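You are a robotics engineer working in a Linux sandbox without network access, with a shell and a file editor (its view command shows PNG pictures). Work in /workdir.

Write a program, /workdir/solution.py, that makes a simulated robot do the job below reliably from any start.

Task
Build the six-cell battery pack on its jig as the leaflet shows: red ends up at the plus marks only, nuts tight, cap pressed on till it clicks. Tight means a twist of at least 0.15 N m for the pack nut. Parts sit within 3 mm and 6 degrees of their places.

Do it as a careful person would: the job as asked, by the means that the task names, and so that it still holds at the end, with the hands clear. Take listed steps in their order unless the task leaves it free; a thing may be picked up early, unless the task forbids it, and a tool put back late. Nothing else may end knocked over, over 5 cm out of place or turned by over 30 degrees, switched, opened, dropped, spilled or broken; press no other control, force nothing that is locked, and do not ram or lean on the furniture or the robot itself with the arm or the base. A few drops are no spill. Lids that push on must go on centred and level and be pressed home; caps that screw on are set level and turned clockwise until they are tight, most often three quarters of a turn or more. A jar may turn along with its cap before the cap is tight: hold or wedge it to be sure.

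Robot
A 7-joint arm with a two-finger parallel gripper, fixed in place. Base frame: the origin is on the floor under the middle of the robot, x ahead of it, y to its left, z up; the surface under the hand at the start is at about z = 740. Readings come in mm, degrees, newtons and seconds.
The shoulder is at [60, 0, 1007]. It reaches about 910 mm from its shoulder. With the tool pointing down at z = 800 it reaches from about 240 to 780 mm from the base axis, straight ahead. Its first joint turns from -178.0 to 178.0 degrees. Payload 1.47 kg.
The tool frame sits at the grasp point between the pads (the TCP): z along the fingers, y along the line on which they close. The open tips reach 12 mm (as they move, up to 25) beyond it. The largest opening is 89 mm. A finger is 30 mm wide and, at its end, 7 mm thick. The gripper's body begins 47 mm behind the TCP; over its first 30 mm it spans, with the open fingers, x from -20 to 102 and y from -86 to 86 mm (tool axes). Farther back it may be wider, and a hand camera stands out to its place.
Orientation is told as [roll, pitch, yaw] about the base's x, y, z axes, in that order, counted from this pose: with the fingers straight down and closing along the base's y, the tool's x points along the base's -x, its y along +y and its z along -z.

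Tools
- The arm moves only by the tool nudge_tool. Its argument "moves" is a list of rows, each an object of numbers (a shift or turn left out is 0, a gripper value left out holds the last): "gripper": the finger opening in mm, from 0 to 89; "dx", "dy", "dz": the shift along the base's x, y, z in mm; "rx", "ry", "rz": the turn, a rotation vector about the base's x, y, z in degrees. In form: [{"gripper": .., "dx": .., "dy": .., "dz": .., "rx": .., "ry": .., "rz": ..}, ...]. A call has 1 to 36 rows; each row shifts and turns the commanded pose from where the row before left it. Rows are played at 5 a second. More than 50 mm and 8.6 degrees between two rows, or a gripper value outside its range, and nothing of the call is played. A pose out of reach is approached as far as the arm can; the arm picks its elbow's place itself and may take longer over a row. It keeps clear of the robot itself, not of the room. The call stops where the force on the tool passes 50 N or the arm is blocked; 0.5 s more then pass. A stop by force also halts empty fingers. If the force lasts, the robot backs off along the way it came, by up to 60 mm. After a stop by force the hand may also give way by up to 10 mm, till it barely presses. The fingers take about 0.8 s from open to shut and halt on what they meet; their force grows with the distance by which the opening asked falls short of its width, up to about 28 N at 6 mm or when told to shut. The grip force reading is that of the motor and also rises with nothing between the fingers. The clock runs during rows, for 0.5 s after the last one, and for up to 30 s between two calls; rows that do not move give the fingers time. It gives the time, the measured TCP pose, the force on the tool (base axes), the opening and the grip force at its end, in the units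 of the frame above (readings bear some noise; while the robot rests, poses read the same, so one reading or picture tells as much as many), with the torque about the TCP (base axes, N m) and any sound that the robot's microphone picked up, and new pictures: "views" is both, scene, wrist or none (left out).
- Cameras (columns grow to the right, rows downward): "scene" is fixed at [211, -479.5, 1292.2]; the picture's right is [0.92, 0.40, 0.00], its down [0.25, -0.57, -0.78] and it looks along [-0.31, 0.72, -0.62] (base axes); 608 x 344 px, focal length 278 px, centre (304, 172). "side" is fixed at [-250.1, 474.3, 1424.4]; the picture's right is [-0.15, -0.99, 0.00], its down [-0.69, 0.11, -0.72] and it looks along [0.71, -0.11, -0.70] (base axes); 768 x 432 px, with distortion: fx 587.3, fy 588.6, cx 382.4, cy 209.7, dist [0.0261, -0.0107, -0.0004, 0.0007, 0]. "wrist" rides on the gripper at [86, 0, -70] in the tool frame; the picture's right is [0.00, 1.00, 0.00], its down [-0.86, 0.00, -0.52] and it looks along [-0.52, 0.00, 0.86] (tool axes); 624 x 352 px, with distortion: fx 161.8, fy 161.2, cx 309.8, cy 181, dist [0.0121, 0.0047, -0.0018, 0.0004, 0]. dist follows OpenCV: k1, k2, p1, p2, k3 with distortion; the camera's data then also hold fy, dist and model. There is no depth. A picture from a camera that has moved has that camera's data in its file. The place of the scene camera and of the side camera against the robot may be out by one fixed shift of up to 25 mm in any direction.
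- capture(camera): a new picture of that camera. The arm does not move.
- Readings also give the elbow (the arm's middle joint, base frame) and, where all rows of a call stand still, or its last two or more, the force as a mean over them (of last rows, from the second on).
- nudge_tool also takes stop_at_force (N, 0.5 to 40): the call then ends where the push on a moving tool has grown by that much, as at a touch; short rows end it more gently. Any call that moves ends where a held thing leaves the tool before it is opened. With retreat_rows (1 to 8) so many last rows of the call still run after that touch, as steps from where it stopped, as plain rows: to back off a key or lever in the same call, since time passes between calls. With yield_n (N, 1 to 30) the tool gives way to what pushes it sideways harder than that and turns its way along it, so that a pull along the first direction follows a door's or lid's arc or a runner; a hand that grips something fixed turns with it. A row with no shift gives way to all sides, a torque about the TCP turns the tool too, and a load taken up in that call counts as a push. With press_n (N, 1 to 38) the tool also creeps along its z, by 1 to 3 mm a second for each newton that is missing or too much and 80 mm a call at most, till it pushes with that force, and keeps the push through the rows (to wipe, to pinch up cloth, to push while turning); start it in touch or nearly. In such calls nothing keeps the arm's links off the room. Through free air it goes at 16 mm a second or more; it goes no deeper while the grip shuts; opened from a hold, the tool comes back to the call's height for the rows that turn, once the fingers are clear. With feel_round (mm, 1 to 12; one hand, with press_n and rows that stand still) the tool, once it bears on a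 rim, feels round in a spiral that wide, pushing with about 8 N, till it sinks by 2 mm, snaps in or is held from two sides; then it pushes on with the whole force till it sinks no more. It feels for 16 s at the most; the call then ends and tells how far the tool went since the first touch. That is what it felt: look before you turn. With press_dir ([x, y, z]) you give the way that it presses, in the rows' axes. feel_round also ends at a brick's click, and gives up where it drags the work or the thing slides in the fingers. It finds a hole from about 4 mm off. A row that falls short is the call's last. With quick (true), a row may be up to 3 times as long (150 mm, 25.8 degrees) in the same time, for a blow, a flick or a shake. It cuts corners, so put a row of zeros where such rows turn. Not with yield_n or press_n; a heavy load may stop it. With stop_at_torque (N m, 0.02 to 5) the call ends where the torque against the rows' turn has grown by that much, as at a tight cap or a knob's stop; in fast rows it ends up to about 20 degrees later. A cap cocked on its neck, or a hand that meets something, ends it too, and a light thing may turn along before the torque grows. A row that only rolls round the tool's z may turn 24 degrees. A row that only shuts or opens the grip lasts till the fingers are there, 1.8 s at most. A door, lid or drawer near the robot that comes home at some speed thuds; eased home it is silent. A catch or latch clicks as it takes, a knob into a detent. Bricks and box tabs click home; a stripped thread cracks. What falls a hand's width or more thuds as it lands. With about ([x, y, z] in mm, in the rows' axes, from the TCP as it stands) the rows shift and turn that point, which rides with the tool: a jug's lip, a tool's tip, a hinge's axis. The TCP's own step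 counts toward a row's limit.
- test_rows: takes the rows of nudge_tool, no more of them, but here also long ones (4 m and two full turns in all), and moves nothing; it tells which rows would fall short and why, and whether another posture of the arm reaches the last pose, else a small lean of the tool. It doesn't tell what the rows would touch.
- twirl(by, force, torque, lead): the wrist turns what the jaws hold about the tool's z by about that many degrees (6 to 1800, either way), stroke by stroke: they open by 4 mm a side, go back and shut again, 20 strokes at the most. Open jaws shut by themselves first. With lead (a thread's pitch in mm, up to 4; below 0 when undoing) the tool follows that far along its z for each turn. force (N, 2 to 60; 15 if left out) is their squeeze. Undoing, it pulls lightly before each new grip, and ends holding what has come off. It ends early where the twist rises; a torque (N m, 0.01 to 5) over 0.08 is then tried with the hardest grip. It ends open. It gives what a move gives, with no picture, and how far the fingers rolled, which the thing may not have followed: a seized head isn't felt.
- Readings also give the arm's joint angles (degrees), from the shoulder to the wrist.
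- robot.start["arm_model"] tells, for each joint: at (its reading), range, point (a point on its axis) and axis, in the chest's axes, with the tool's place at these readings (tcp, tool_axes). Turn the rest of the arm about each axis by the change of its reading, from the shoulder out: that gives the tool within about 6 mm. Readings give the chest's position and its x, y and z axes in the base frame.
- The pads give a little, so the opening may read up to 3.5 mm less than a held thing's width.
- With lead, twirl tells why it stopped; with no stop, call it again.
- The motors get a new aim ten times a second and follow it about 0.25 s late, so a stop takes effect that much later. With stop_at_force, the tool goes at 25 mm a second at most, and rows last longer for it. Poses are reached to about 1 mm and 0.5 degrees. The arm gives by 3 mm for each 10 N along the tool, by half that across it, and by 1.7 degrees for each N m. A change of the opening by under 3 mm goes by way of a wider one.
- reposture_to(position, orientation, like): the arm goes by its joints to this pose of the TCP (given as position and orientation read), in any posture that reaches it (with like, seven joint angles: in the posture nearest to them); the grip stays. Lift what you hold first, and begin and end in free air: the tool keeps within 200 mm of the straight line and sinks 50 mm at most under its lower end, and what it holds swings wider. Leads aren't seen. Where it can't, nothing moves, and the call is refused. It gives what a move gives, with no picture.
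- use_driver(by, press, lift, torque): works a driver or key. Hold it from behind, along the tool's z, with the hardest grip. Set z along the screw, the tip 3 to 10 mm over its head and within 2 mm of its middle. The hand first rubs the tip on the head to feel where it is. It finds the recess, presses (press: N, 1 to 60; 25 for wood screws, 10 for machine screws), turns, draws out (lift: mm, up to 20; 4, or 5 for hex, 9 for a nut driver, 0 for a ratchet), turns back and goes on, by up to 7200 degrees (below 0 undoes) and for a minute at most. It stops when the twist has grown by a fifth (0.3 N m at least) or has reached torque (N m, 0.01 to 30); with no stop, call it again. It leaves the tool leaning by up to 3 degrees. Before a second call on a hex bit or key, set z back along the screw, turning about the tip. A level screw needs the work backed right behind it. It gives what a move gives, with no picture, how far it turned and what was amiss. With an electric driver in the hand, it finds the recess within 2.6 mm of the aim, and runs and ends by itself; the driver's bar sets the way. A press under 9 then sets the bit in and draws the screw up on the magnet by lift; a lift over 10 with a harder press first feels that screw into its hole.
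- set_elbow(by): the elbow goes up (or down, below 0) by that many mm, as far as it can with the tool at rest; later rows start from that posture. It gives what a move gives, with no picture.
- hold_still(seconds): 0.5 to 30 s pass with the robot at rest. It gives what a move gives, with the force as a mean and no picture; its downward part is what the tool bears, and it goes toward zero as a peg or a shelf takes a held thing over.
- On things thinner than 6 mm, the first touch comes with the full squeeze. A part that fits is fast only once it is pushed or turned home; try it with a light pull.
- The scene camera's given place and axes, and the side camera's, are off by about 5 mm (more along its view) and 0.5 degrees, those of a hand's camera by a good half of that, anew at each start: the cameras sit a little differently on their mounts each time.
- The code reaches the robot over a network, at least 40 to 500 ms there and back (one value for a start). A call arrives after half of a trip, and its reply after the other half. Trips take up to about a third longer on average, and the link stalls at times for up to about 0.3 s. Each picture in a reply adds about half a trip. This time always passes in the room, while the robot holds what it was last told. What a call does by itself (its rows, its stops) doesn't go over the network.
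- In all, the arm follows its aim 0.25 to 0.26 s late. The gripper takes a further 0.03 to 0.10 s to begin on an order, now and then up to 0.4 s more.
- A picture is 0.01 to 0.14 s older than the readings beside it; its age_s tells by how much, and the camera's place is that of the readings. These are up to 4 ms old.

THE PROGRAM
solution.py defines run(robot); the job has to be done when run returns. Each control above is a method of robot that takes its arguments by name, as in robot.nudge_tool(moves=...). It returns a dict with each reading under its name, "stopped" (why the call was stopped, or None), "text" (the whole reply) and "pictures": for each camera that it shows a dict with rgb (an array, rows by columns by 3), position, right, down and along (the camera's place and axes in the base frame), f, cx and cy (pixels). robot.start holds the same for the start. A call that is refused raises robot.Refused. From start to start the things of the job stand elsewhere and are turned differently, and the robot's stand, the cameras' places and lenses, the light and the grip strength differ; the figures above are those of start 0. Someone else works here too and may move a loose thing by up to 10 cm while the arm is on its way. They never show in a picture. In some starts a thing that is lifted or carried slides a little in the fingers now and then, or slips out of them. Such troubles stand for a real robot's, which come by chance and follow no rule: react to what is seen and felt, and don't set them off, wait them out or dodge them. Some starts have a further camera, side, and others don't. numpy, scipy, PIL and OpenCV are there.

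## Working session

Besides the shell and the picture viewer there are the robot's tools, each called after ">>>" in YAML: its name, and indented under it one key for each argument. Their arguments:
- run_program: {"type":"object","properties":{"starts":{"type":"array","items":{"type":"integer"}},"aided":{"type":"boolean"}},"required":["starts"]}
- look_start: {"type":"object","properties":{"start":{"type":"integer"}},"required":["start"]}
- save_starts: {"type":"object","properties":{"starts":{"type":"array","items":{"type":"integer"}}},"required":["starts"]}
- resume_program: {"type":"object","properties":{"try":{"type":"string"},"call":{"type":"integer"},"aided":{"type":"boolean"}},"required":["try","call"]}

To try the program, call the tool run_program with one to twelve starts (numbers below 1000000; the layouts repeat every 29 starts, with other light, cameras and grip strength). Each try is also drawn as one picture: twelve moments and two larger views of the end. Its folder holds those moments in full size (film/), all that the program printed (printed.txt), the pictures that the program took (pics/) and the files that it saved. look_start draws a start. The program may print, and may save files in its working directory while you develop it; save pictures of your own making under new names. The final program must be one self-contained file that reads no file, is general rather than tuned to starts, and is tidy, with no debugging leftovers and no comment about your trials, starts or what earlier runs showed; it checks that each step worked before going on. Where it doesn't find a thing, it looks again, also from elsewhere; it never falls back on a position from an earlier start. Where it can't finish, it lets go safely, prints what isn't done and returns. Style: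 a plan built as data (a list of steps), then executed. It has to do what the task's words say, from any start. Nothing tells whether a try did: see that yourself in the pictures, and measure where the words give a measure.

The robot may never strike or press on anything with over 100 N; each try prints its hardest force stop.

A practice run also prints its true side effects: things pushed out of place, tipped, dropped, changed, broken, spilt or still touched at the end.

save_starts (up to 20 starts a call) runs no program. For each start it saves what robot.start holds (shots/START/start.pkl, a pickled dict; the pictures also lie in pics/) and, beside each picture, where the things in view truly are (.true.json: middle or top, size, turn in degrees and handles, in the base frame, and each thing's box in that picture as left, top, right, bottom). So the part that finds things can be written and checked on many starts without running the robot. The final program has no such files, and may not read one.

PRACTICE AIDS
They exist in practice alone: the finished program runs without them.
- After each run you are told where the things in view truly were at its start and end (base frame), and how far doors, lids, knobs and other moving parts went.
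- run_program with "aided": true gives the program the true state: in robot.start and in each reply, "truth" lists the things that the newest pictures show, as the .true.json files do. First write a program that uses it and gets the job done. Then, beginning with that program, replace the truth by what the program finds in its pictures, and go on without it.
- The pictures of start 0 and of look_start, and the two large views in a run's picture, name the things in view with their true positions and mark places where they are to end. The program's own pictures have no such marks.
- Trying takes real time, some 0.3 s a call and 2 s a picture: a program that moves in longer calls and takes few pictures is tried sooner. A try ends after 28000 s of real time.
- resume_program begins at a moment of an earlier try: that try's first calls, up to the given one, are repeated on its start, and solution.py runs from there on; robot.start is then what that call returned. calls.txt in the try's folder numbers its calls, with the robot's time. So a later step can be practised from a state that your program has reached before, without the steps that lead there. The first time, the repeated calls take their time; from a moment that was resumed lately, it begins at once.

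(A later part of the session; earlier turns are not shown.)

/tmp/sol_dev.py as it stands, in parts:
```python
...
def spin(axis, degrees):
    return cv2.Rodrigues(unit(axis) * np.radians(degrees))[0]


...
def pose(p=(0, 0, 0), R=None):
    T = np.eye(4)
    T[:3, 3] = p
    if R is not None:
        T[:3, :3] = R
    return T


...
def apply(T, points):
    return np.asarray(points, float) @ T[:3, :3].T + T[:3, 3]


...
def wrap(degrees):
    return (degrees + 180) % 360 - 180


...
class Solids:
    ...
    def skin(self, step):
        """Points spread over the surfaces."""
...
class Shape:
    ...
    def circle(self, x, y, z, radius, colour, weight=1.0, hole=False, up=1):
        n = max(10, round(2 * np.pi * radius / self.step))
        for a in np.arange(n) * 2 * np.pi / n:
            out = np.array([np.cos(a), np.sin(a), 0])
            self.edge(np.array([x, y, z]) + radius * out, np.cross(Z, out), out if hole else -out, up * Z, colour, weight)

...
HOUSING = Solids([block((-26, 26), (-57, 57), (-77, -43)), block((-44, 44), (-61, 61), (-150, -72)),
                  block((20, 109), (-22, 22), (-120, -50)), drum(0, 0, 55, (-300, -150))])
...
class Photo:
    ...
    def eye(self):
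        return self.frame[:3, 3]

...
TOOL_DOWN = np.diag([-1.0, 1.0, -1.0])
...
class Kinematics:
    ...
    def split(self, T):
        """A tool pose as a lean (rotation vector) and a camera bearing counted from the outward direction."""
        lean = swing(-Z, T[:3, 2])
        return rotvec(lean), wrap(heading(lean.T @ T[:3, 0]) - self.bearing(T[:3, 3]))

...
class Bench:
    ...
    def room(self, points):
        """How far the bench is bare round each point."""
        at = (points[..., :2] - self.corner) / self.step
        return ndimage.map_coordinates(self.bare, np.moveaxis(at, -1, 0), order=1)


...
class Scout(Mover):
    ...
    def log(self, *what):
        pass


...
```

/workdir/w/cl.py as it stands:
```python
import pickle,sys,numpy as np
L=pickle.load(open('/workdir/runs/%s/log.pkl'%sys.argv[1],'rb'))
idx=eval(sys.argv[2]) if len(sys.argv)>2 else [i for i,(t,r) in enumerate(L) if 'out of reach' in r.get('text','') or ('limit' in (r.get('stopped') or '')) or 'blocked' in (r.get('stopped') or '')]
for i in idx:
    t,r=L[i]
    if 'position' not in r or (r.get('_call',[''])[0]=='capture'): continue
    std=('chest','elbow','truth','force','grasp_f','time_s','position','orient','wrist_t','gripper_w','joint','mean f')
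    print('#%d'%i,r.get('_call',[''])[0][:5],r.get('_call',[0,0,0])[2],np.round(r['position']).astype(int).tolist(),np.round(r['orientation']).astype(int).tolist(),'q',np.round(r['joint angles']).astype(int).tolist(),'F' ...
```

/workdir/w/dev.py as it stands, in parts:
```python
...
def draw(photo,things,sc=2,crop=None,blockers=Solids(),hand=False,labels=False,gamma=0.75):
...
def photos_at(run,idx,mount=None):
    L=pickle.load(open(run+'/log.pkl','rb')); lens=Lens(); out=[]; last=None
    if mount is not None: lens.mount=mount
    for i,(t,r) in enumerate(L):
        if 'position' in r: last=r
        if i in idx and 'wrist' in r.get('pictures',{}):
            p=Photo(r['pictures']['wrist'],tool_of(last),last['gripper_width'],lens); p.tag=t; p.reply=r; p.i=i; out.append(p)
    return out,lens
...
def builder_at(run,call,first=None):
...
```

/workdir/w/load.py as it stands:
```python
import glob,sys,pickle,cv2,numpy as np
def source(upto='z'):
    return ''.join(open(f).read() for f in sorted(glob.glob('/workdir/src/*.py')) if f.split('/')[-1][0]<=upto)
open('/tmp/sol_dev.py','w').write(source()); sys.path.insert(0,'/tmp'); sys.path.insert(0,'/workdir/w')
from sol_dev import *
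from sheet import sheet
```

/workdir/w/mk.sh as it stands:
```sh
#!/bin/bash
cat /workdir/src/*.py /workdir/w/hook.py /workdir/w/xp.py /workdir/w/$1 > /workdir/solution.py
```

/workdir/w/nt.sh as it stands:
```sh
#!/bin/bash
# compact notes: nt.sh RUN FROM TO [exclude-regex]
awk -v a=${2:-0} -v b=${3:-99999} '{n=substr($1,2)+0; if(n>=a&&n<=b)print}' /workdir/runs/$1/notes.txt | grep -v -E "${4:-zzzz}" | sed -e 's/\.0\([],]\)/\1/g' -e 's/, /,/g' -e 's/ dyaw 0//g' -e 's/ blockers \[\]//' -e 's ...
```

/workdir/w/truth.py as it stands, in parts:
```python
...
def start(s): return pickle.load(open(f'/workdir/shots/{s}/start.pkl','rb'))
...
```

View /workdir/w/o1.png

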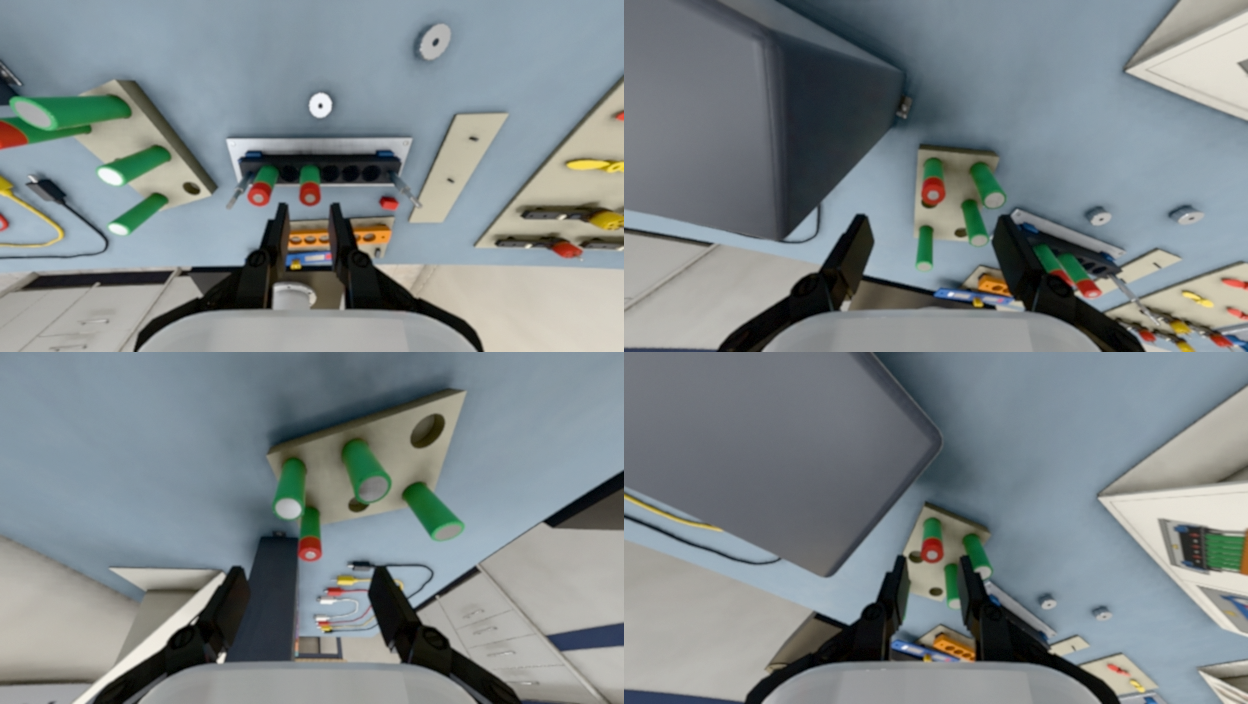

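```bash
cd /workdir/w; cat > t20.py <<'E'
from dev import *
import sys
def topview(B,half=480,sc=0.8):
    b=B.bench; c=b.jig.T[:2,3]; n=int(2*half*sc); im=np.zeros((n,n,3),np.uint8)
    gx,gy=np.meshgrid(np.arange(n),np.arange(n)); P=np.stack([c[0]+half-gy/sc,c[1]+half-gx/sc],-1)
    im[b.room(P)>0]=(70,50,40)
    px=lambda p:(int((c[1]+half-p[1])*sc),int((c[0]+half-p[0])*sc))
    for t in b.things:
        for p in apply(t.T,t.shape.skin): cv2.circle(im,px(p),0,(200,200,200))
    for p in b.clutter[np.argsort(b.clutter[:,2])]:
        col=cv2.applyColorMap(np.array([[np.clip((p[2]-740),0,255)]],np.uint8),cv2.COLORMAP_JET)[0,0]
        cv2.circle(im,px(p),2,col.tolist(),-1)
    return im,px
if __name__=='__main__':
    B=builder_at('../runs/026_start11',152); im,px=topview(B)
    T=pose((478,192,824),spin(Z,-138)@TOOL_DOWN)
    for p in apply(T,HOUSING.skin(10)): 
        if p[2]<900: cv2.circle(im,px(p),1,(255,0,255),-1)
    P,lens=photos_at('../runs/026_start11',range(0,40)); print([(p.i,p.eye.round()) for p in P])
    ims=[cv2.resize(np.vstack([draw(p,[],1),draw(p,[],1,labels=True)]),None,fx=.545,fy=.545) for p in P[2:6]]
    side=np.vstack([np.hstack(ims[:2]),np.hstack(ims[2:4])])
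    cv2.imwrite('o1.png',np.hstack([im,side[:768]]))
E
python3 t20.py
```

```text
[(0, array([ 365., -286., 1061.])), (4, array([ 319.,  -30., 1019.])), (6, array([ 371.,  -30., 1019.])), (9, array([ 320.,  190., 1038.])), (11, array([ 370.,  190., 1038.])), (13, array([ 460.,  160., 1038.])), (15, array([ 510.,  160., 1039.])), (17, array([408.,  10., 929.])), (19, array([ 411., -131.,  928.])), (22, array([ 460., -120., 1018.])), (24, array([ 510., -121., 1018.])), (27, array([ 330., -261., 1039.])), (29, array([ 381., -261., 1039.])), (31, array([420.,  95., 924.])), (33, array([444., 249., 899.])), (36, array([519., 149., 923.])), (38, array([438.,  16., 899.]))]
```

View /workdir/w/o1.png

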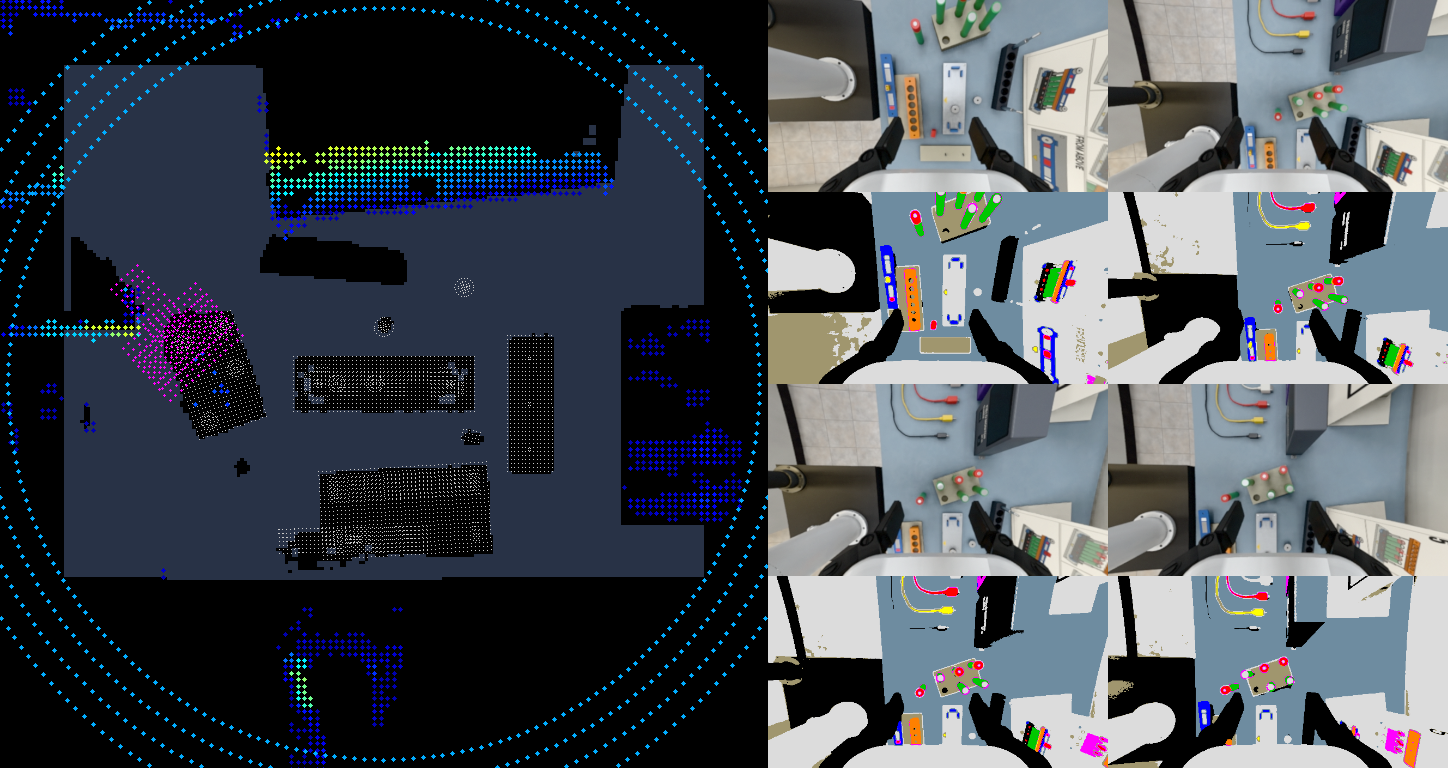

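```bash
cd /workdir; w/nt.sh 026_start9 166 480 "standoff|gripped" | grep -v "hold 0\.[3-9].*d \[-\?0,-\?0,-\?0\]" | head -120
```

```text
#174 t430 hold 0.68>0.58 d [-0.5,-0.5,-0.2] r [-0,0.4,-0] w 30.0 truth d[0.1 0.3 1. ] tilt 1/0
#174 t430 track [0,0,0] 1.0
#178 t436 lower err [-0.1,-0.7,0.6] F [-0.9,0.5,1]
#181 t440 sits 0.76 off 0.3 lean 0.1 d[ 1.  -0.   0.5] dyaw -0 tilt 0/0
#188 t458 pack [0.25 0.29 0.01] yaw -0.17 tilt 0.00 [0.57,0.03,0.54,0.05,0.56,0.03]
#188 t458 === put in cell 1 with its red end up
#193 t470 examine spacer at [304,-78,761]: 0.93/0.88 [310,-83,760] d[ 1.3 -0.5  0.3] dyaw -180 tilt 0/0
#198 t480 examine cell at [360,108,781]: 0.75/0.90 [360,108,780] d[1.2 0.4 0.1] tilt 0/0
#198 t480 move cost 1.9 grasp 0.5 open 39 tilt 0>0 goal [426,0,787]
#207 t498 hold 0.28>0.24 d [-0,0,-0] r [-0,0,0] w 20.9 truth d[-0.1  0.9 -0.5] tilt 0/0
#207 t498 track [-0.2,-0.44,0] 2.54
#211 t504 lower err [2.4,0,22.3] F [-0.3,-0.1,-0.6]
#213 t522 lower err [5.6,-1.8,21.2] F [-1,-0.1,0.3]
#215 t541 lower err [7,-2.5,20.9] F [0.5,-0.1,0.2]
#217 t559 lower err [9.4,1.7,20.8] F [-0.5,-1.4,2.2]
#221 t564 hold 0.18>0.14 d [-0,-0,-0] r [0,0,-0] w 20.9 truth d[ 0.1  0.9 -2. ] tilt 0/1
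#221 t564 track [0.16,0.24,0] 4.25
#225 t570 lower err [-0.6,0.8,18.9] F [-0.3,0.7,-0.9]
#227 t580 lower err [-1.9,2.6,-1.3] F [0.7,0.1,0.3]
#230 t584 sits 0.56 off 0.7 lean 0.0 d[ 0.7 -0.1 -0.5] tilt 0/0
#230 t584 === put in cell 2 with its red end up
#236 t597 examine cell at [439,255,776]: 0.83/0.74 [439,255,775] d[ 0.6 -0.3  0.5] tilt 0/0
#236 t597 move cost 5.2 grasp 0.9 open 39 tilt 12>12 goal [426,-48,787]
#245 t619 !! a move ended early: stopped in row 7: the held thing left the tool
#250 t629 examine cell at [462,127,794]: 
#263 t664 examine cell at [406,280,751]: 0.79/0.98 [407,280,750] d[ 1.7 -0.5 -1.5] tilt 90/90
#268 t674 examine cell at [462,88,781]: 0.74/1.01 [462,88,781] d[1.1 0.1 0.7] tilt 180/180
#272 t684 examine cell at [411,98,781]: 0.70/0.98 [411,98,781] d[1.3 0.1 0.7] tilt 180/180
#277 t694 examine cell at [370,160,781]: 0.70/1.00 [370,159,781] d[1.4 0.2 0.8] tilt 180/180
#282 t703 examine cell at [660,156,776]: 0.80/0.85 [660,156,775] d[ 1.2  0.6 -0.1] tilt 0/0
#282 t703 move cost 2.8 grasp 0.9 open 39 tilt 12>12 goal [426,-48,787]
#291 t723 track [-0.53,0.59,0] 8.29
#295 t730 lower err [0.4,0.4,0.3] F [-0.5,0.6,0.1]
#298 t734 sits 0.68 off 0.6 lean 0.1 d[ 0.3 -0.7 -0.5] tilt 0/0
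#298 t734 === put in cell 3 with its red end up
#304 t746 examine cell at [407,280,750]: 0.78/1.03 [406,281,751] d[1.1 0.8 0.3] tilt 90/90
#304 t746 move cost 72.8 grasp 7.0 open 39 tilt 155>65 blockers ['nut'] goal [426,-96,787]
#312 t767 examine nut at [430,-197,746]: 0.79/2.37 [430,-197,747] d[1.2 0.4 0.5] tilt 0/0
#312 t767 move cost 13.4 grasp 2.6 open 42 tilt 12>12 goal [546,-200,740]
#325 t793 lower err [0.7,-0.6,0.2] F [0.2,-0.1,0.5]
#333 t810 examine cell at [406,281,751]: 0.79/1.04 [406,281,751] d[ 1.3  0.6 -0.3] tilt 90/90
#333 t810 move none
#333 t810 move none
#333 t810 move cost 4.1 grasp 2.5 open 39 tilt 0>0 goal [365,240,750]
#343 t838 hold 0.54>0.41 d [-0,-0.1,-0] r [0,0,-0] w 20.7 truth d[ 0.7 -0.3  0.9] tilt 90/90
#347 t844 lower err [0.5,-1.3,0.7] F [0,-0.4,0.4]
#354 t856 examine cell at [367,239,751]: 0.70/1.04 [368,237,751] d[ 1.6 -0.  -0.3] tilt 90/90
#354 t856 move cost 21.6 grasp 8.8 open 39 tilt 140>50 goal [426,-96,787]
#361 t871 !! a move ended early: the pose is out of reach.
#362 t872 !! Freeing the hand: the hand can't draw back: the pose is out of reach.
#363 t873 !! Freeing the hand: the hand can't draw back: the pose is out of reach.
#373 t897 examine cell at [368,237,751]: 0.62/1.02 [369,237,751] d[2.  0.4 1. ] tilt 90/90
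#373 t897 move cost 18.7 grasp 8.8 open 39 tilt 40>50 goal [426,-96,787]
#382 t919 hold 0.68>0.55 d [-0,0.1,0] r [-0,-0,0] w 20.8 truth d[ 0.8 -1.1 -1.6] tilt 0/1
#382 t919 track [0.58,0.03,0] 6.33
#386 t926 lower err [-0.5,-0.1,-1] F [-0.7,0.1,1]
#389 t930 sits 0.45 off 1.2 lean 0.0 d[-0.   0.6 -0.5] tilt 0/0
#389 t930 === put in cell 1 with its red end down
#394 t942 examine cell at [462,88,781]: 0.75/0.96 [462,88,781] d[1.4 0.2 0.8] tilt 180/180
#394 t942 move cost 3.2 grasp 0.5 open 39 tilt 0>0 goal [426,-24,787]
#403 t963 hold 0.29>0.25 d [-0,0,0] r [-0,-0,0] w 21.0 truth d[-0.3 -1.1  0.6] tilt 180/180
#403 t963 track [-0.27,0.02,0] 8.36
#407 t968 lower err [1.1,0.9,22] F [0.1,-0.2,0.2]
#409 t977 lower err [-1.6,-1.4,-0.3] F [-0.5,-0.5,1.2]
#412 t980 sits 0.36 off 0.2 lean 0.0 d[0.9 0.5 0.5] tilt 180/180
#412 t980 === put in cell 2 with its red end down
#417 t989 examine cell at [411,98,781]: 0.72/1.03 [411,98,781] d[1.1 0.2 0.8] tilt 180/180
#417 t989 move cost 3.7 grasp 0.5 open 39 tilt 0>0 goal [426,-72,787]
#426 t1009 hold 0.26>0.08 d [-0,-0,-0] r [0,0,0] w 20.7 truth d[ 0.4 -0.4  1.3] tilt 180/180
#426 t1009 track [-0.32,-0.53,0] 7.43
#430 t1016 lower err [-1.3,-0.4,0.1] F [0.1,-0.3,2]
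#433 t1020 sits 0.37 off 0.7 lean 0.0 d[1.2 0.5 0.5] tilt 180/180
#433 t1020 === put in cell 3 with its red end down
#438 t1031 examine cell at [370,159,781]: 0.69/0.99 [370,159,781] d[1.3 0.2 0.9] tilt 180/180
#438 t1031 move cost 2.2 grasp 0.5 open 39 tilt 0>0 goal [425,-120,787]
#447 t1048 hold 0.21>0.03 d [-0,-0,-0] r [0,0,-0] w 20.9 truth d[ 0.4 -0.4  1.3] tilt 179/180
#447 t1048 track [0.1,0.32,0] 6.79
#451 t1056 lower err [0.1,-0.4,0.4] F [-0.9,-0.2,1.2]
#454 t1059 sits 0.49 off 1.1 lean 0.0 d[ 0.6 -0.3  0.5] tilt 180/180
#454 t1059 === put on the spacer
#459 t1068 examine spacer at [310,-83,760]: 0.91/0.90 [310,-83,760] d[ 1.2 -0.5  0.2] dyaw -180 tilt 0/0
#459 t1068 move cost 6.3 grasp 1.5 open 48 tilt 0>0 goal [426,-60,810]
#468 t1087 hold 0.85>0.76 d [0.1,-0.7,-0.6] r [-0.2,-0.1,0.1] w 29.8 truth d[0.2 0.2 1.3] dyaw 180 tilt 1/0
#468 t1087 track [0,0,0] 1.0
#472 t1093 lower err [1.2,-0.9,25.6] F [-1.2,0.5,0.1]
#474 t1098 lower err [2,-2.8,14.9] F [0.5,-2.6,0.1]
#476 t1106 lower err [3.5,-3.4,14.3] F [-0.6,0.5,0.3]
```

```bash
cd /workdir; python3 w/cl.py 026_start9 "list(range(206,218))+list(range(358,366))+list(range(467,486))" | sed -e 's/; the commanded.*//' -e 's/the force on the tool changed by as much as was asked/FORCE/' | cut -c1-260; w/nt.sh 026_start9 476 540 "standoff|gripped"
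```

```text
#206 nudge 13 [423, 5, 861] [0, 0, -90] q [66, -25, -65, 146, -31, 49, -65] F [0, 0, 0] w21 hardest press of base, trunk or arm so far: 57 N | stops so far: 6
#208 nudge 1 [425, 3, 861] [0, 0, -90] q [66, -24, -66, 146, -30, 49, -66] F [0, 0, -1] w21 hardest press of base, trunk or arm so far: 57 N | stops so far: 6
#209 nudge 3 [427, 1, 849] [0, 0, -90] q [69, -23, -70, 146, -30, 46, -67] F [0, 0, 0] w21 hardest press of base, trunk or arm so far: 57 N | stops so far: 6
#210 nudge 3 [427, 2, 841] [0, 0, -90] q [71, -21, -71, 147, -30, 45, -67] F [0, -1, 0] w21 hardest press of base, trunk or arm so far: 57 N | stops so far: 6
#211 nudge 16 [429, 1, 836] [0, 0, -90] q [72, -20, -73, 147, -29, 43, -68] F [0, 0, -1] w21 hardest press of base, trunk or arm so far: 57 N | stops so far: 6 | stopped in row 3: FORCE
#212 nudge 3 [432, 0, 836] [0, 0, -90] q [72, -18, -73, 146, -26, 42, -70] F [-1, 0, 8] w21 the tool went since the first touch: [3.1, -1.5, -0.9] | hardest press of base, trunk or arm so far: 57 N | stops so far: 6
#213 nudge 14 [432, 0, 835] [0, 0, -91] q [72, -18, -73, 146, -26, 42, -70] F [-1, 0, 0] w21 hardest press of base, trunk or arm so far: 57 N | stops so far: 6 | stopped in row 3: FORCE
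#214 nudge 3 [433, -1, 835] [0, 0, -91] q [71, -16, -72, 146, -24, 41, -71] F [0, 2, 7] w21 the tool went since the first touch: [0.5, 0.0, -0.3] | hardest press of base, trunk or arm so far: 57 N | stops so far: 6
#215 nudge 14 [433, -1, 835] [0, 0, -91] q [71, -16, -72, 146, -24, 42, -71] F [0, 0, 0] w21 hardest press of base, trunk or arm so far: 57 N | stops so far: 6 | stopped in row 2: FORCE
#216 nudge 3 [436, 4, 835] [0, 0, -91] q [71, -14, -72, 146, -21, 41, -73] F [-3, 2, 6] w21 the tool went since the first touch: [2.0, 4.8, 0.0] | hardest press of base, trunk or arm so far: 57 N | stops so far: 6
#217 nudge 14 [436, 3, 835] [0, 0, -91] q [71, -14, -71, 146, -21, 41, -72] F [0, -1, 2] w21 hardest press of base, trunk or arm so far: 57 N | stops so far: 6 | stopped in row 2: FORCE
#358 nudge 4 [339, 238, 774] [0, -40, 0] q [139, 41, -74, 167, -3, -13, -102] F [-1, 1, 0] w39 hardest press of base, trunk or arm so far: 57 N | stops so far: 6
#359 nudge 2 [340, 237, 774] [0, -40, 0] q [139, 41, -74, 167, -3, -13, -102] F [0, 0, 0] w21 hardest press of base, trunk or arm so far: 57 N | stops so far: 6
#360 nudge 6 [339, 237, 800] [0, -40, 0] q [149, 38, -86, 169, -3, -8, -106] F [-1, -1, 0] w21 hardest press of base, trunk or arm so far: 57 N | stops so far: 6
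#361 nudge 5 [340, 238, 870] [0, -40, 0] q [175, 39, -114, 168, 2, 9, -119] F [0, 0, -1] w21 out of reach, approached as far as the arm can: row 3 (row 3: the arm would meet the robot's body; short by 11.0 mm and 0.0 degrees) | hardest press of base, trunk or 
#362 nudge 4 [340, 238, 870] [0, -40, 0] q [175, 39, -114, 168, 2, 9, -119] F [0, 0, -1] w21 out of reach, approached as far as the arm can: row 1 (row 1: the arm would meet the robot's body; short by 10.0 mm and 0.0 degrees) | hardest press of base, trunk or 
#363 nudge 4 [340, 238, 870] [0, -40, 0] q [175, 39, -114, 168, 2, 9, -119] F [-1, 0, -1] w21 out of reach, approached as far as the arm can: row 1 (row 1: the arm would meet the robot's body; short by 10.0 mm and 0.0 degrees) | hardest press of base, trunk or
#364 nudge 21 [340, 237, 774] [0, -40, 0] q [139, 40, -74, 167, -2, -13, -104] F [0, 0, -1] w21 hardest press of base, trunk or arm so far: 57 N | stops so far: 6 | stopped in row 21: FORCE
#365 nudge 2 [340, 237, 774] [0, -40, 0] q [139, 40, -74, 167, -2, -13, -104] F [1, 0, 0] w31 hardest press of base, trunk or arm so far: 57 N | stops so far: 6
#467 nudge 8 [427, -59, 883] [0, 0, 90] q [24, -14, -33, 144, -10, 48, 89] F [-1, 1, -1] w30 hardest press of base, trunk or arm so far: 57 N | stops so far: 6
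#469 nudge 1 [425, -60, 884] [0, 0, 90] q [24, -15, -33, 145, -11, 48, 90] F [-1, 0, -1] w30 hardest press of base, trunk or arm so far: 57 N | stops so far: 6
#470 nudge 3 [424, -58, 874] [0, 0, 90] q [24, -14, -33, 146, -10, 46, 89] F [1, 0, -1] w30 hardest press of base, trunk or arm so far: 57 N | stops so far: 6
#471 nudge 3 [425, -60, 863] [0, 0, 90] q [24, -12, -34, 146, -9, 44, 88] F [0, 0, -1] w30 hardest press of base, trunk or arm so far: 57 N | stops so far: 6
#472 nudge 16 [426, -60, 860] [0, 0, 90] q [24, -11, -34, 146, -8, 44, 87] F [-1, 0, 0] w30 hardest press of base, trunk or arm so far: 57 N | stops so far: 6 | stopped in row 4: FORCE
#473 nudge 3 [427, -62, 850] [0, -6, 89] q [25, -8, -37, 145, 1, 43, 78] F [1, 0, 1] w30 the tool went since the first touch: [0.0, -1.7, -10.6] | hardest press of base, trunk or arm so far: 57 N | stops so far: 6 | stopped in row 3: it sank and bears again, 
#474 nudge 11 [427, -62, 850] [0, -6, 89] q [25, -8, -37, 146, 1, 43, 78] F [0, -3, 0] w30 hardest press of base, trunk or arm so far: 57 N | stops so far: 6 | stopped in row 2: FORCE
#475 nudge 3 [428, -62, 849] [0, -6, 87] q [24, -8, -36, 146, 2, 42, 80] F [0, -1, 1] w30 the tool went since the first touch: [0.4, -0.9, -0.6] | hardest press of base, trunk or arm so far: 57 N | stops so far: 6 | stopped in row 3: it sank and bears again, o
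#476 nudge 11 [428, -62, 849] [0, -6, 87] q [24, -8, -36, 146, 2, 42, 80] F [-1, 0, 0] w30 hardest press of base, trunk or arm so far: 57 N | stops so far: 6 | stopped in row 3: FORCE
#477 nudge 2 [428, -62, 849] [0, -6, 87] q [24, -8, -36, 146, 2, 42, 80] F [0, 0, 0] w40 hardest press of base, trunk or arm so far: 57 N | stops so far: 6
#478 nudge 4 [428, -63, 889] [0, -6, 87] q [22, -14, -34, 143, -2, 50, 83] F [-1, -1, 1] w40 hardest press of base, trunk or arm so far: 57 N | stops so far: 6
#479 nudge 2 [427, -64, 923] [0, -6, 87] q [21, -18, -32, 140, -4, 56, 85] F [-1, 1, 0] w40 hardest press of base, trunk or arm so far: 57 N | stops so far: 6
#480 nudge 9 [423, -50, 890] [0, 0, 115] q [24, -16, -31, 145, -11, 49, 66] F [0, 0, 0] w89 hardest press of base, trunk or arm so far: 57 N | stops so far: 6
#482 nudge 2 [422, -51, 920] [0, 0, 115] q [25, -20, -32, 142, -13, 55, 68] F [1, 0, 0] w89 hardest press of base, trunk or arm so far: 57 N | stops so far: 6
#483 nudge 21 [432, -52, 892] [0, -15, -133] q [41, -6, -42, 134, -17, 62, -38] F [1, 0, 0] w89 hardest press of base, trunk or arm so far: 57 N | stops so far: 6
#485 nudge 4 [432, -52, 932] [0, -15, -133] q [40, -11, -40, 130, -19, 70, -37] F [1, 0, 0] w89 hardest press of base, trunk or arm so far: 57 N | stops so far: 6
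#476 t1106 lower err [3.5,-3.4,14.3] F [-0.6,0.5,0.3]
#484 t1120 sits 0.33 off 1.7 lean 13.0 d[ -4.9   0.9 -13.8] dyaw -177 tilt 13/8
#484 t1120 !! the spacer doesn't sit in its place.
#490 t1133 examine spacer at [426,-60,815]: 
#501 t1162 examine spacer at [429,-61,829]: 0.77/0.92 [430,-61,829] d[0.5 0.  0.2] dyaw -180 tilt 8/8
#501 t1162 move cost 2.8 grasp 0.5 open 48 tilt 8>0 goal [426,-60,810]
#511 t1182 hold 0.89>0.77 d [0.1,-0.8,-0] r [-0.4,0,0] w 30.4 truth d[1.2 0.2 0.6] dyaw 180 tilt 1/1
#511 t1182 track [0,0,0] 1.0
#514 t1187 lower err [0.5,0.1,36.8] F [-0.1,1.5,-3.5]
#516 t1200 lower err [11.2,0.1,27.7] F [2.8,-0.2,-0.2]
#518 t1218 lower err [16.1,1.4,20.6] F [1.6,-0.7,-0.2]
#520 t1236 lower err [21.2,-0.4,17.4] F [0.7,-1.2,-0.4]
#528 t1250 sits 0.00 off 2.9 lean 3.3 FALSE
#528 t1250 !! the spacer doesn't sit in its place.
#534 t1263 examine spacer at [426,-60,815]: 
```

```bash
cd /workdir/w; python3 - <<'E'
import pickle
L=pickle.load(open('../runs/026_start9/log.pkl','rb'))
last={}
for i,(t,r) in enumerate(L):
    if 460<i<530:
        for th in r.get('truth',[]) if r else []:
            if th['name'] in('cell spacer','cell holder'):
                k=(tuple(int(v) for v in th['centre']),th['tilt'],th['yaw'])
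                if last.get(th['name'])!=k: print(i,th['name'],k); last[th['name']]=k
for i in (212,214,473,475,477): print(i,L[i][1]['text'][-420:].replace('\n',' | '))
E
```

```text
461 cell holder ((425, -59, 791), 0, -90.0)
461 cell spacer ((309, -82, 760), 0, -86.0)
464 cell spacer ((311, -82, 760), 0, -86.0)
465 cell spacer ((310, -82, 786), 0, -86.0)
466 cell spacer ((311, -80, 866), 0, -86.0)
467 cell spacer ((427, -60, 862), 0, -90.0)
469 cell spacer ((425, -60, 863), 1, -90.0)
470 cell spacer ((425, -59, 853), 0, -90.0)
471 cell spacer ((425, -61, 842), 0, -90.0)
472 cell spacer ((426, -60, 840), 0, -90.0)
473 cell spacer ((427, -60, 829), 7, -91.0)
475 cell holder ((425, -60, 791), 0, -90.0)
475 cell spacer ((428, -61, 829), 8, -93.0)
476 cell spacer ((429, -61, 829), 8, -93.0)
507 cell holder ((425, -60, 792), 1, -90.0)
507 cell spacer ((430, -61, 829), 8, -93.0)
508 cell holder ((427, -62, 811), 3, -90.0)
508 cell spacer ((431, -61, 853), 8, -93.0)
509 cell holder ((426, -62, 835), 4, -89.0)
509 cell spacer ((431, -61, 877), 8, -93.0)
510 cell holder ((421, -66, 824), 11, -86.0)
510 cell spacer ((426, -59, 865), 1, -90.0)
512 cell holder ((421, -66, 824), 11, -85.0)
512 cell spacer ((425, -59, 866), 1, -90.0)
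513 cell holder ((422, -66, 819), 10, -86.0)
513 cell spacer ((426, -60, 859), 1, -90.0)
514 cell holder ((421, -63, 813), 7, -88.0)
514 cell spacer ((425, -60, 851), 2, -90.0)
515 cell holder ((427, -59, 799), 19, -91.0)
515 cell spacer ((434, -59, 844), 2, -86.0)
516 cell holder ((431, -60, 797), 22, -93.0)
516 cell spacer ((436, -60, 842), 1, -86.0)
517 cell holder ((435, -60, 796), 23, -93.0)
517 cell spacer ((440, -60, 835), 3, -86.0)
518 cell holder ((435, -60, 796), 24, -93.0)
518 cell spacer ((441, -60, 835), 3, -86.0)
519 cell holder ((438, -60, 794), 24, -91.0)
519 cell spacer ((443, -61, 832), 2, -83.0)
520 cell holder ((440, -60, 794), 26, -91.0)
520 cell spacer ((446, -61, 832), 2, -83.0)
521 cell holder ((460, -60, 761), 106, -90.0)
521 cell spacer ((516, -62, 750), 23, -90.0)
212 .02] | gripper_width: 20.9 | grasp_force: 27.9 | joint angles: [72.0, -17.8, -73.1, 146.4, -26.4, 42.1, -69.9] | elbow: [83.7, -87.4, 1291.1] | joints allow a turn about the tool's z of: [260.0, -130.0] | the tool went since the first touch: [3.1, -1.5, -0.9] | chest position: [-0.3, -0.1, 1007.1] | chest axes: [[1.0, 0.0, 0.0002], [0.0, 1.0, 0.0], [-0.0002, 0.0, 1.0]] | hardest press of base, trunk or arm so far: 57 N | stops so far: 6
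214 -0.09] | gripper_width: 20.9 | grasp_force: 28.2 | joint angles: [70.8, -16.2, -72.0, 146.4, -24.1, 41.2, -71.3] | elbow: [87.3, -79.6, 1293.5] | joints allow a turn about the tool's z of: [260.0, -130.0] | the tool went since the first touch: [0.5, 0.0, -0.3] | chest position: [-0.1, 0.0, 1007.1] | chest axes: [[1.0, 0.0, 0.0], [0.0, 1.0, -0.0001], [0.0, 0.0001, 1.0]] | hardest press of base, trunk or arm so far: 57 N | stops so far: 6
473 bow: [71.3, -28.3, 1301.6] | joints allow a turn about the tool's z of: [100.0, -300.0] | the tool went since the first touch: [0.0, -1.7, -10.6] | chest position: [-0.1, -0.1, 1007.1] | chest axes: [[1.0, 0.0, 0.0], [0.0, 1.0, 0.0], [0.0, 0.0, 1.0]] | hardest press of base, trunk or arm so far: 57 N | stops so far: 6 | stopped in row 3: it sank and bears again, or is held from two sides; the commanded pose is now the measured one
475 70.7, -29.7, 1304.1] | joints allow a turn about the tool's z of: [100.0, -300.0] | the tool went since the first touch: [0.4, -0.9, -0.6] | chest position: [-0.1, -0.1, 1007.1] | chest axes: [[1.0, -0.0001, 0.0], [0.0001, 1.0, 0.0], [0.0, 0.0, 1.0]] | hardest press of base, trunk or arm so far: 57 N | stops so far: 6 | stopped in row 3: it sank and bears again, or is held from two sides; the commanded pose is now the measured one
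477 , 0.0] | mean force: [0.13, 0.16, 0.12] | wrist_torque: [-0.03, 0.02, 0.02] | gripper_width: 39.9 | grasp_force: 0.0 | joint angles: [23.9, -8.1, -36.4, 145.6, 1.6, 41.9, 79.7] | elbow: [70.8, -28.8, 1302.3] | joints allow a turn about the tool's z of: [100.0, -300.0] | chest position: [-0.1, -0.1, 1007.1] | chest axes: [[1.0, 0.0, 0.0], [0.0, 1.0, 0.0], [0.0, 0.0, 1.0]] | hardest press of base, trunk or arm so far: 57 N | stops so far: 6
```

```bash
cd /workdir; head -c 1500 runs/026_start9/calls.txt | tail -c 700; echo; cat w/hook.py w/xp.py; cd w; cat > st1.py <<'E'
import glob,re,sys,collections
S=collections.defaultdict(list)
for f in sorted(sum((glob.glob('../runs/%s*/notes.txt'%p) for p in sys.argv[1:]),[])):
    step=None; seq=[]
    for l in open(f):
        if '===' in l: step=next((k for k in ('holder','cell','spacer','board','nut','cap') if k in l),None)
        m=re.search(r'lower err \[(.*?)\]',l)
        if m: seq.append([float(v) for v in m[1].split(',')])
        elif seq and 'track' not in l: S[step].append((f.split('/')[2],seq)); seq=[]
for k,v in S.items():
    ok=[s for _,s in v if len(s)==1]
    print(k,len(v),'first ok',len(ok),'lat of ok: mean %.2f max %.2f'%(sum((s[0][0]**2+s[0][1]**2)**.5 for s in ok)/max(len(ok),1),max([(s[0][0]**2+s[0][1]**2)**.5 for s in ok]+[0])))
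    for r,s in v:
        if len(s)>1: print('   ',r,' '.join('(%.1f,%.1f|%.0f)'%tuple(e) for e in s))
E
python3 st1.py 022 023 025 026
```

```text
tool
42 106.2 s capture
43 109.5 s nudge_tool
44 115.4 s nudge_tool
45 115.6 s capture
46 117.5 s nudge_tool
47 118.8 s nudge_tool
48 120.1 s nudge_tool
49 122.0 s nudge_tool
50 124.4 s nudge_tool
51 128.6 s nudge_tool
52 128.8 s capture
53 130.1 s nudge_tool
54 133.7 s nudge_tool
55 133.8 s capture
56 137.6 s nudge_tool
57 140.1 s nudge_tool
58 140.3 s capture
59 141.6 s nudge_tool
60 148.0 s nudge_tool
61 148.2 s capture
62 149.6 s nudge_tool
63 153.7 s nudge_tool
64 153.9 s capture
65 166.0 s nudge_tool
66 166.2 s capture
67 168.1 s nudge_tool
68 174.3 s nudge_tool
69 174.4 s capture
70 177.8 s nudge_tool
71 181.0 s nudge_tool
72 181.2 s capture
73 186.2 s nudge_tool
74 186.3 s capture
75


import pickle as _pickle
class Spy:
    """dev only: logs every call"""
    def __init__(s,robot):
        s._r=robot; s.start=robot.start; s.Refused=robot.Refused; s.log=[('start',robot.start)]; s.tag=''; s.verbose=False
    def __getattr__(s,name):
        f=getattr(s._r,name)
        def g(**k):
            r=f(**k); r['_call']=(name,{a:b for a,b in k.items() if a!='moves'},len(k.get('moves',[]))); s.log.append((s.tag,r))
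            if s.verbose and 'position' in r:
                std=('time_s','position','orientation','force','wrist_torque','gripper_width','grasp_force','joint angles','stopped','text','pictures','elbow','chest position','chest axes','truth','arm_model','_call','mean force',"joints allow a turn about the tool's z of")
                print('#%d'%(len(s.log)-1),s.tag,name[:5],r['time_s'],r['position'],r['orientation'],'F',r.get('mean force',r['force']),'T',r['wrist_torque'],'w',r['gripper_width'],r['grasp_force'],(r['stopped'] or '')[:70],{a:b for a,b in r.items() if a not in std} or '')
            return r
        return g
    def save(s): _pickle.dump(s.log,open('log.pkl','wb'))
def desc(T): return '%s yaw %.2f tilt %.2f'%(np.round(T[:3,3],2),heading(T[:3,0]),tilt_of(T))
def run(robot):
    spy=Spy(robot)
    try: experiment(spy)
    finally: spy.save()
NAMES={'cell holder':'holder','battery cell':'cell','cell spacer':'spacer','contact board':'board','pack nut':'nut','connector cap':'cap','cell stand':'cell stand','nut board':'nut tray','pack parts board':'parts tray'}
def versus(th,reply):
    c=[t for t in reply.get('truth',[]) if NAMES.get(t['name'])==th.shape.name]
    if not c: return '? tilt %.0f'%tilt_of(th.T)
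    t=min(c,key=lambda t:np.linalg.norm(th.middle-t['centre'])); d=th.middle-t['centre']
    if np.linalg.norm(d)>15: return 'FALSE'
    return 'd%s dyaw %.0f tilt %.0f/%d'%(np.round(d,1),wrap(heading(th.T[:3,0])-t['yaw']) if not th.shape.round else 0,tilt_of(th.T),t['tilt'])
def resume(spy,s=0,mount=((-0.03,0.65,5.15),(-0.10,-0.16,0.026))):
    import pickle
    st=pickle.load(open('/workdir/shots/%d/start.pkl'%s,'rb'))
    spy.start=dict(st,**{k:v for k,v in spy.start.items() if k!='pictures'})
    arm=Arm(spy)
    arm.lens.mount=pose(mount[0],Rotation.from_rotvec(mount[1],degrees=True).as_matrix())
    return arm
def tr(r,keys): return [(t['name'][:9],t['centre'],t['yaw'],t['tilt']) for t in r.get('truth',[]) if any(k in t['name'] for k in keys)]
def show(r,keys=('pack nut','contact','cap')): print('>>',' | '.join(l for l in r['text'].splitlines() if not l.startswith(('chest','elbow','truth','force','grasp_f'))),'\n   ',tr(r,keys))
holder 23 first ok 19 lat of ok: mean 0.91 max 4.08
    023_start26 (0.4,-0.1|10) (0.2,0.1|1)
    025_start34 (1.4,0.3|11) (0.6,0.2|0)
    026_start2 (-0.2,0.5|4) (-1.4,1.3|3) (-1.8,1.0|3)
    026_start6 (0.2,-0.4|9) (-0.6,0.3|-1)
cell 100 first ok 79 lat of ok: mean 0.74 max 1.80
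    023_start14 (-0.3,0.4|21) (0.1,0.2|-0)
    023_start14 (-0.3,0.7|22) (1.1,-1.4|-0)
    023_start19 (0.3,0.2|23) (-1.0,-0.3|1)
    023_start19 (0.9,-0.0|23) (-1.4,1.1|-0)
    023_start19 (0.8,-0.4|23) (-0.5,0.1|1)
    023_start19 (0.1,-0.9|22) (-1.5,1.0|-0)
    023_start26 (-0.8,0.1|25) (3.0,-3.6|3) (0.7,-2.0|3)
    023_start26 (1.0,0.5|24) (5.2,-0.3|13) (1.5,-0.6|2)
    025_start3 (0.2,0.4|20) (-2.5,-1.8|1)
    025_start3 (-0.3,1.5|20) (-1.4,1.0|0)
    025_start3 (0.6,-0.7|22) (-0.1,2.3|0)
    025_start34 (0.6,0.2|20) (-1.4,-2.6|1)
    025_start34 (0.6,0.6|13) (0.9,-2.1|-6)
    025_start7 (-0.1,0.1|3) (0.9,-0.7|3)
    026_start1 (0.0,0.4|19) (-0.8,0.0|0)
    026_start11 (-0.4,-0.3|21) (-2.5,0.4|1)
    026_start6 (1.1,0.4|22) (-1.4,-1.3|0)
    026_start8 (-0.3,0.2|22) (1.6,-1.4|1)
    026_start9 (2.4,0.0|22) (5.6,-1.8|21) (7.0,-2.5|21) (9.4,1.7|21)
    026_start9 (-0.6,0.8|19) (-1.9,2.6|-1)
    026_start9 (1.1,0.9|22) (-1.6,-1.4|-0)
spacer 17 first ok 4 lat of ok: mean 0.39 max 0.67
    022_start0 (0.1,-0.0|13) (0.4,0.8|1)
    023_start14 (-0.2,-0.7|13) (0.2,-1.0|0)
    023_start19 (0.5,-0.2|26) (-0.5,0.9|0)
    025_start14 (0.2,-0.0|12) (-1.5,1.3|-0)
    025_start3 (1.2,0.7|25) (0.8,0.4|14) (-0.2,1.7|0)
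    025_start7 (1.0,0.4|26) (-0.5,1.7|18) (-2.1,0.5|4) (-2.3,-0.4|-0)
    026_start1 (0.5,0.2|3) (-0.4,-0.4|2)
    026_start10 (0.7,-0.1|13) (0.2,0.3|-0)
    026_start11 (1.4,-0.2|26) (1.4,-0.4|19) (2.4,-1.8|14) (-1.5,0.4|9)
    026_start6 (0.4,0.4|14) (0.2,-0.4|0)
    026_start8 (0.1,-0.7|14) (1.2,-1.5|7) (1.2,-0.4|0)
    026_start9 (1.2,-0.9|26) (2.0,-2.8|15) (3.5,-3.4|14)
    026_start9 (0.5,0.1|37) (11.2,0.1|28) (16.1,1.4|21) (21.2,-0.4|17)
board 16 first ok 10 lat of ok: mean 0.62 max 1.28
    023_start19 (0.7,-0.4|14) (-2.6,1.3|1)
    023_start26 (1.9,-0.4|14) (-1.0,0.6|2)
    026_start1 (0.6,0.3|8) (0.3,-0.7|-0)
    026_start11 (0.7,-0.5|14) (2.2,-0.3|7) (2.7,-1.7|7)
    026_start11 (1.7,-0.3|6) (0.1,2.1|0)
    026_start8 (0.6,0.0|14) (1.1,-1.6|0)
nut 42 first ok 40 lat of ok: mean 0.80 max 2.18
    023_start19 (0.4,0.4|4) (3.9,-0.3|-2)
    026_start2 (-0.7,-0.4|5) (-0.4,1.4|-2)
cap 13 first ok 9 lat of ok: mean 0.44 max 0.72
    022_start0 (0.4,1.4|10) (1.1,-0.9|-1)
    026_start11 (0.3,-0.4|11) (-1.3,-0.5|-1)
    026_start2 (0.9,-0.0|9) (-1.2,1.3|-3)
    026_start6 (0.2,0.5|13) (0.2,-2.0|1)
```

```bash
cd /workdir/w; cat > x1.py <<'E'
def experiment(spy):
    first=_pickle.load(open('/workdir/runs/026_start9/log.pkl','rb'))[0][1]
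    spy.start=dict(first,**{k:v for k,v in spy.start.items() if k!='pictures'})
    p0=np.array(spy.start['position']); cmd=np.zeros(3); out=[]
    def mv(rows,**k):
        nonlocal cmd
        r=spy.nudge_tool(moves=[dict(dx=float(a),dy=float(b),dz=float(c)) for a,b,c in rows],**k)
        cmd=cmd+np.sum(rows,0); e=np.array(r['position'])-p0-cmd
        return '(%.1f %.1f %.1f|%.1f %.1f %.1f|%d)'%(*e,*r['orientation'][:2],wrap(r['orientation'][2]-90),r['joint angles'][2])
    print('rest',*[mv([(0,0,0)]*3) for _ in range(4)])
    print('down2',*[mv([(0,0,-2)]) for _ in range(7)])
    print('up2',*[mv([(0,0,2)]) for _ in range(7)])
    print('down2 sf',*[mv([(0,0,-2)],stop_at_force=4) for _ in range(7)])
    print('x.5',*[mv([(0.5,0,0)]) for _ in range(5)],*[mv([(-0.5,0,0)]) for _ in range(5)])
    print('y.5',*[mv([(0,0.5,0)]) for _ in range(5)],*[mv([(0,-0.5,0)]) for _ in range(5)])
    print('peck',*[mv([(0,0,4),(0,0,0),(0,0,-2),(0,0,-2)],stop_at_force=4) for _ in range(8)])
    print('peck slow',*[mv([(0,0,4),(0,0,0)]+[(0,0,-0.5)]*8,stop_at_force=4) for _ in range(8)])
E
./mk.sh x1.py
```

```text
(no output)
```

>>> resume_program:
  try: "026_start9"
  call: 467
  aided: true

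```text
start 9: the program ran to its end; ended at 1162 s after 61 calls; force stops 0; side effects: pack guide is still touched; picture: runs/027_start9/film.png
truly, at the start (base frame, mm): cell holder middle [544.0, -29.0, 783.0], turned 80.0 degrees; battery cell middle [369.0, 159.0, 780.0], turned -101.0 degrees; battery cell middle [359.0, 108.0, 780.0], turned -101.0 degrees; battery cell middle [438.0, 255.0, 775.0], turned 85.0 degrees; battery cell middle [410.0, 98.0, 780.0], turned -101.0 degrees; battery cell middle [659.0, 155.0, 775.0], turned 75.0 degrees; battery cell middle [461.0, 88.0, 780.0], turned -101.0 degrees; cell spacer middle [303.0, -78.0, 760.0], turned -86.0 degrees; contact board middle [238.0, 54.0, 759.0], turned 100.0 degrees; pack nut middle [423.0, -284.0, 746.0], turned 34.0 degrees; pack nut middle [429.0, -197.0, 746.0], turned 86.0 degrees; connector cap middle [279.0, -280.0, 748.0], turned 179.0 degrees; yellow motor arm middle [345.0, -418.0, 770.0], turned -90.0 degrees; red motor arm middle [280.0, -418.0, 770.0], turned -90.0 degrees; nut board middle [400.0, -242.0, 747.0], turned -90.0 degrees; yellow propeller middle [420.0, -418.0, 750.0], turned -92.0 degrees
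truly, at the end (base frame, mm): cell holder middle [425.0, -59.0, 791.0], turned -90.0 degrees; battery cell middle [426.0, -119.0, 787.0], turned 142.0 degrees; battery cell middle [425.0, 1.0, 787.0], turned -43.0 degrees; battery cell middle [425.0, -96.0, 787.0], turned -6.0 degrees; battery cell middle [425.0, -71.0, 787.0], turned -135.0 degrees; battery cell middle [425.0, -47.0, 787.0], turned 51.0 degrees; battery cell middle [425.0, -23.0, 787.0], turned 152.0 degrees; cell spacer middle [425.0, -59.0, 850.0], turned -90.0 degrees; contact board middle [239.0, 53.0, 759.0], turned 100.0 degrees; pack nut middle [423.0, -284.0, 746.0], turned 34.0 degrees; pack nut middle [547.0, -201.0, 746.0], turned 150.0 degrees; connector cap middle [279.0, -280.0, 748.0], turned 179.0 degrees; pack parts board middle [274.0, -81.0, 747.0], turned -86.0 degrees; cell stand middle [416.0, 123.0, 750.0], turned -101.0 degrees; nut board middle [400.0, -242.0, 747.0], turned -90.0 degrees; battery pack leaflet middle [734.0, -97.0, 873.0], turned -85.0 degrees
rest (0.0 0.0 0.0|0.3 0.1 -0.1|-33) (0.0 0.0 0.0|0.3 0.1 -0.1|-33) (0.0 0.0 0.0|0.3 0.1 -0.1|-33) (0.0 0.0 0.0|0.3 0.1 -0.1|-33)
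down2 (-0.5 0.4 -0.1|0.3 0.1 -0.1|-33) (-0.4 0.4 1.1|0.3 0.1 -0.2|-33) (-1.2 0.4 1.3|0.3 0.1 -0.1|-33) (-1.0 0.4 1.0|0.3 0.1 -0.2|-33) (-1.7 -0.6 0.9|0.3 0.1 -0.2|-33) (-0.9 -1.2 1.9|0.3 0.1 -0.2|-33) (-1.2 -1.1 1.4|0.3 0.1 -0.2|-33)
up2 (-1.4 -1.2 1.7|0.2 0.1 -0.1|-33) (-1.8 -0.7 0.9|0.2 0.1 -0.1|-33) (-2.0 -0.7 1.1|0.3 0.1 -0.1|-33) (-2.5 0.0 0.9|0.3 0.1 -0.1|-32) (-2.1 -0.3 1.2|0.2 0.1 -0.1|-32) (-2.2 -0.2 0.8|0.2 0.1 -0.1|-32) (-1.3 -0.3 1.4|0.3 0.1 -0.1|-32)
down2 sf (-1.2 -0.3 1.7|0.3 0.1 -0.1|-32) (-1.1 -0.3 1.6|0.3 0.1 -0.2|-32) (-0.9 -0.2 0.8|0.3 0.1 -0.2|-32) (-1.1 -0.2 1.5|0.3 0.1 -0.2|-32) (-1.2 -0.2 1.1|0.3 0.1 -0.2|-32) (-1.4 -0.3 2.0|0.3 0.1 -0.1|-33) (-1.4 -0.4 1.7|0.3 0.1 -0.2|-33)
x.5 (-1.7 -0.4 1.9|0.3 0.1 -0.1|-33) (-1.8 -0.9 1.7|0.3 0.1 -0.2|-33) (-2.4 -0.8 1.7|0.3 0.1 -0.1|-33) (-1.0 -0.7 1.8|0.3 0.1 -0.1|-33) (-1.7 -0.7 1.7|0.3 0.1 -0.1|-33) (-1.2 -0.7 1.7|0.3 0.1 -0.1|-33) (-0.7 -0.7 1.7|0.3 0.1 -0.1|-33) (-1.1 0.2 1.7|0.3 0.1 -0.1|-33) (-0.6 0.0 0.3|0.3 0.1 -0.1|-33) (-1.9 0.2 1.1|0.3 0.1 -0.1|-33)
y.5 (-1.8 -0.4 1.1|0.3 0.1 -0.1|-33) (-1.8 -0.9 1.1|0.3 0.1 -0.1|-33) (-1.8 -1.4 1.1|0.3 0.1 -0.1|-33) (-1.8 -0.6 0.9|0.3 0.1 -0.1|-32) (-1.8 -1.2 2.0|0.3 0.1 -0.1|-32) (-1.0 -1.2 1.8|0.3 0.1 -0.2|-32) (-1.0 -0.6 1.9|0.3 0.1 -0.1|-32) (-1.0 -0.1 1.8|0.3 0.1 -0.1|-32) (-1.8 -0.7 1.8|0.3 0.1 -0.2|-32) (-1.7 -0.9 1.6|0.3 0.1 -0.2|-33)
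peck (-1.6 -0.3 1.1|0.3 0.1 -0.1|-32) (-1.9 -1.9 1.0|0.3 0.1 -0.2|-35) (-2.8 -1.1 1.6|0.3 0.1 -0.1|-35) (-2.1 -0.4 2.1|0.3 0.1 -0.1|-35) (-2.6 -1.6 1.2|0.3 0.1 -0.2|-35) (-2.4 -1.5 1.1|0.3 0.1 -0.2|-35) (-2.2 -0.1 0.7|0.3 0.1 -0.2|-35) (-2.5 -0.9 1.1|0.3 0.1 -0.2|-35)
peck slow (-1.9 -0.9 0.7|0.3 0.1 -0.2|-35) (-2.2 -0.7 1.1|0.3 0.1 -0.1|-34) (-1.5 -0.9 2.7|0.3 0.1 -0.2|-34) (-2.1 -0.6 1.8|0.3 0.1 -0.1|-34) (-0.9 -1.2 1.0|0.3 0.1 -0.1|-34) (-2.7 -1.4 0.7|0.3 0.1 -0.2|-34) (-3.4 -0.9 1.0|0.3 0.1 -0.1|-34) (-1.8 0.6 1.0|0.3 0.1 -0.1|-34)
```

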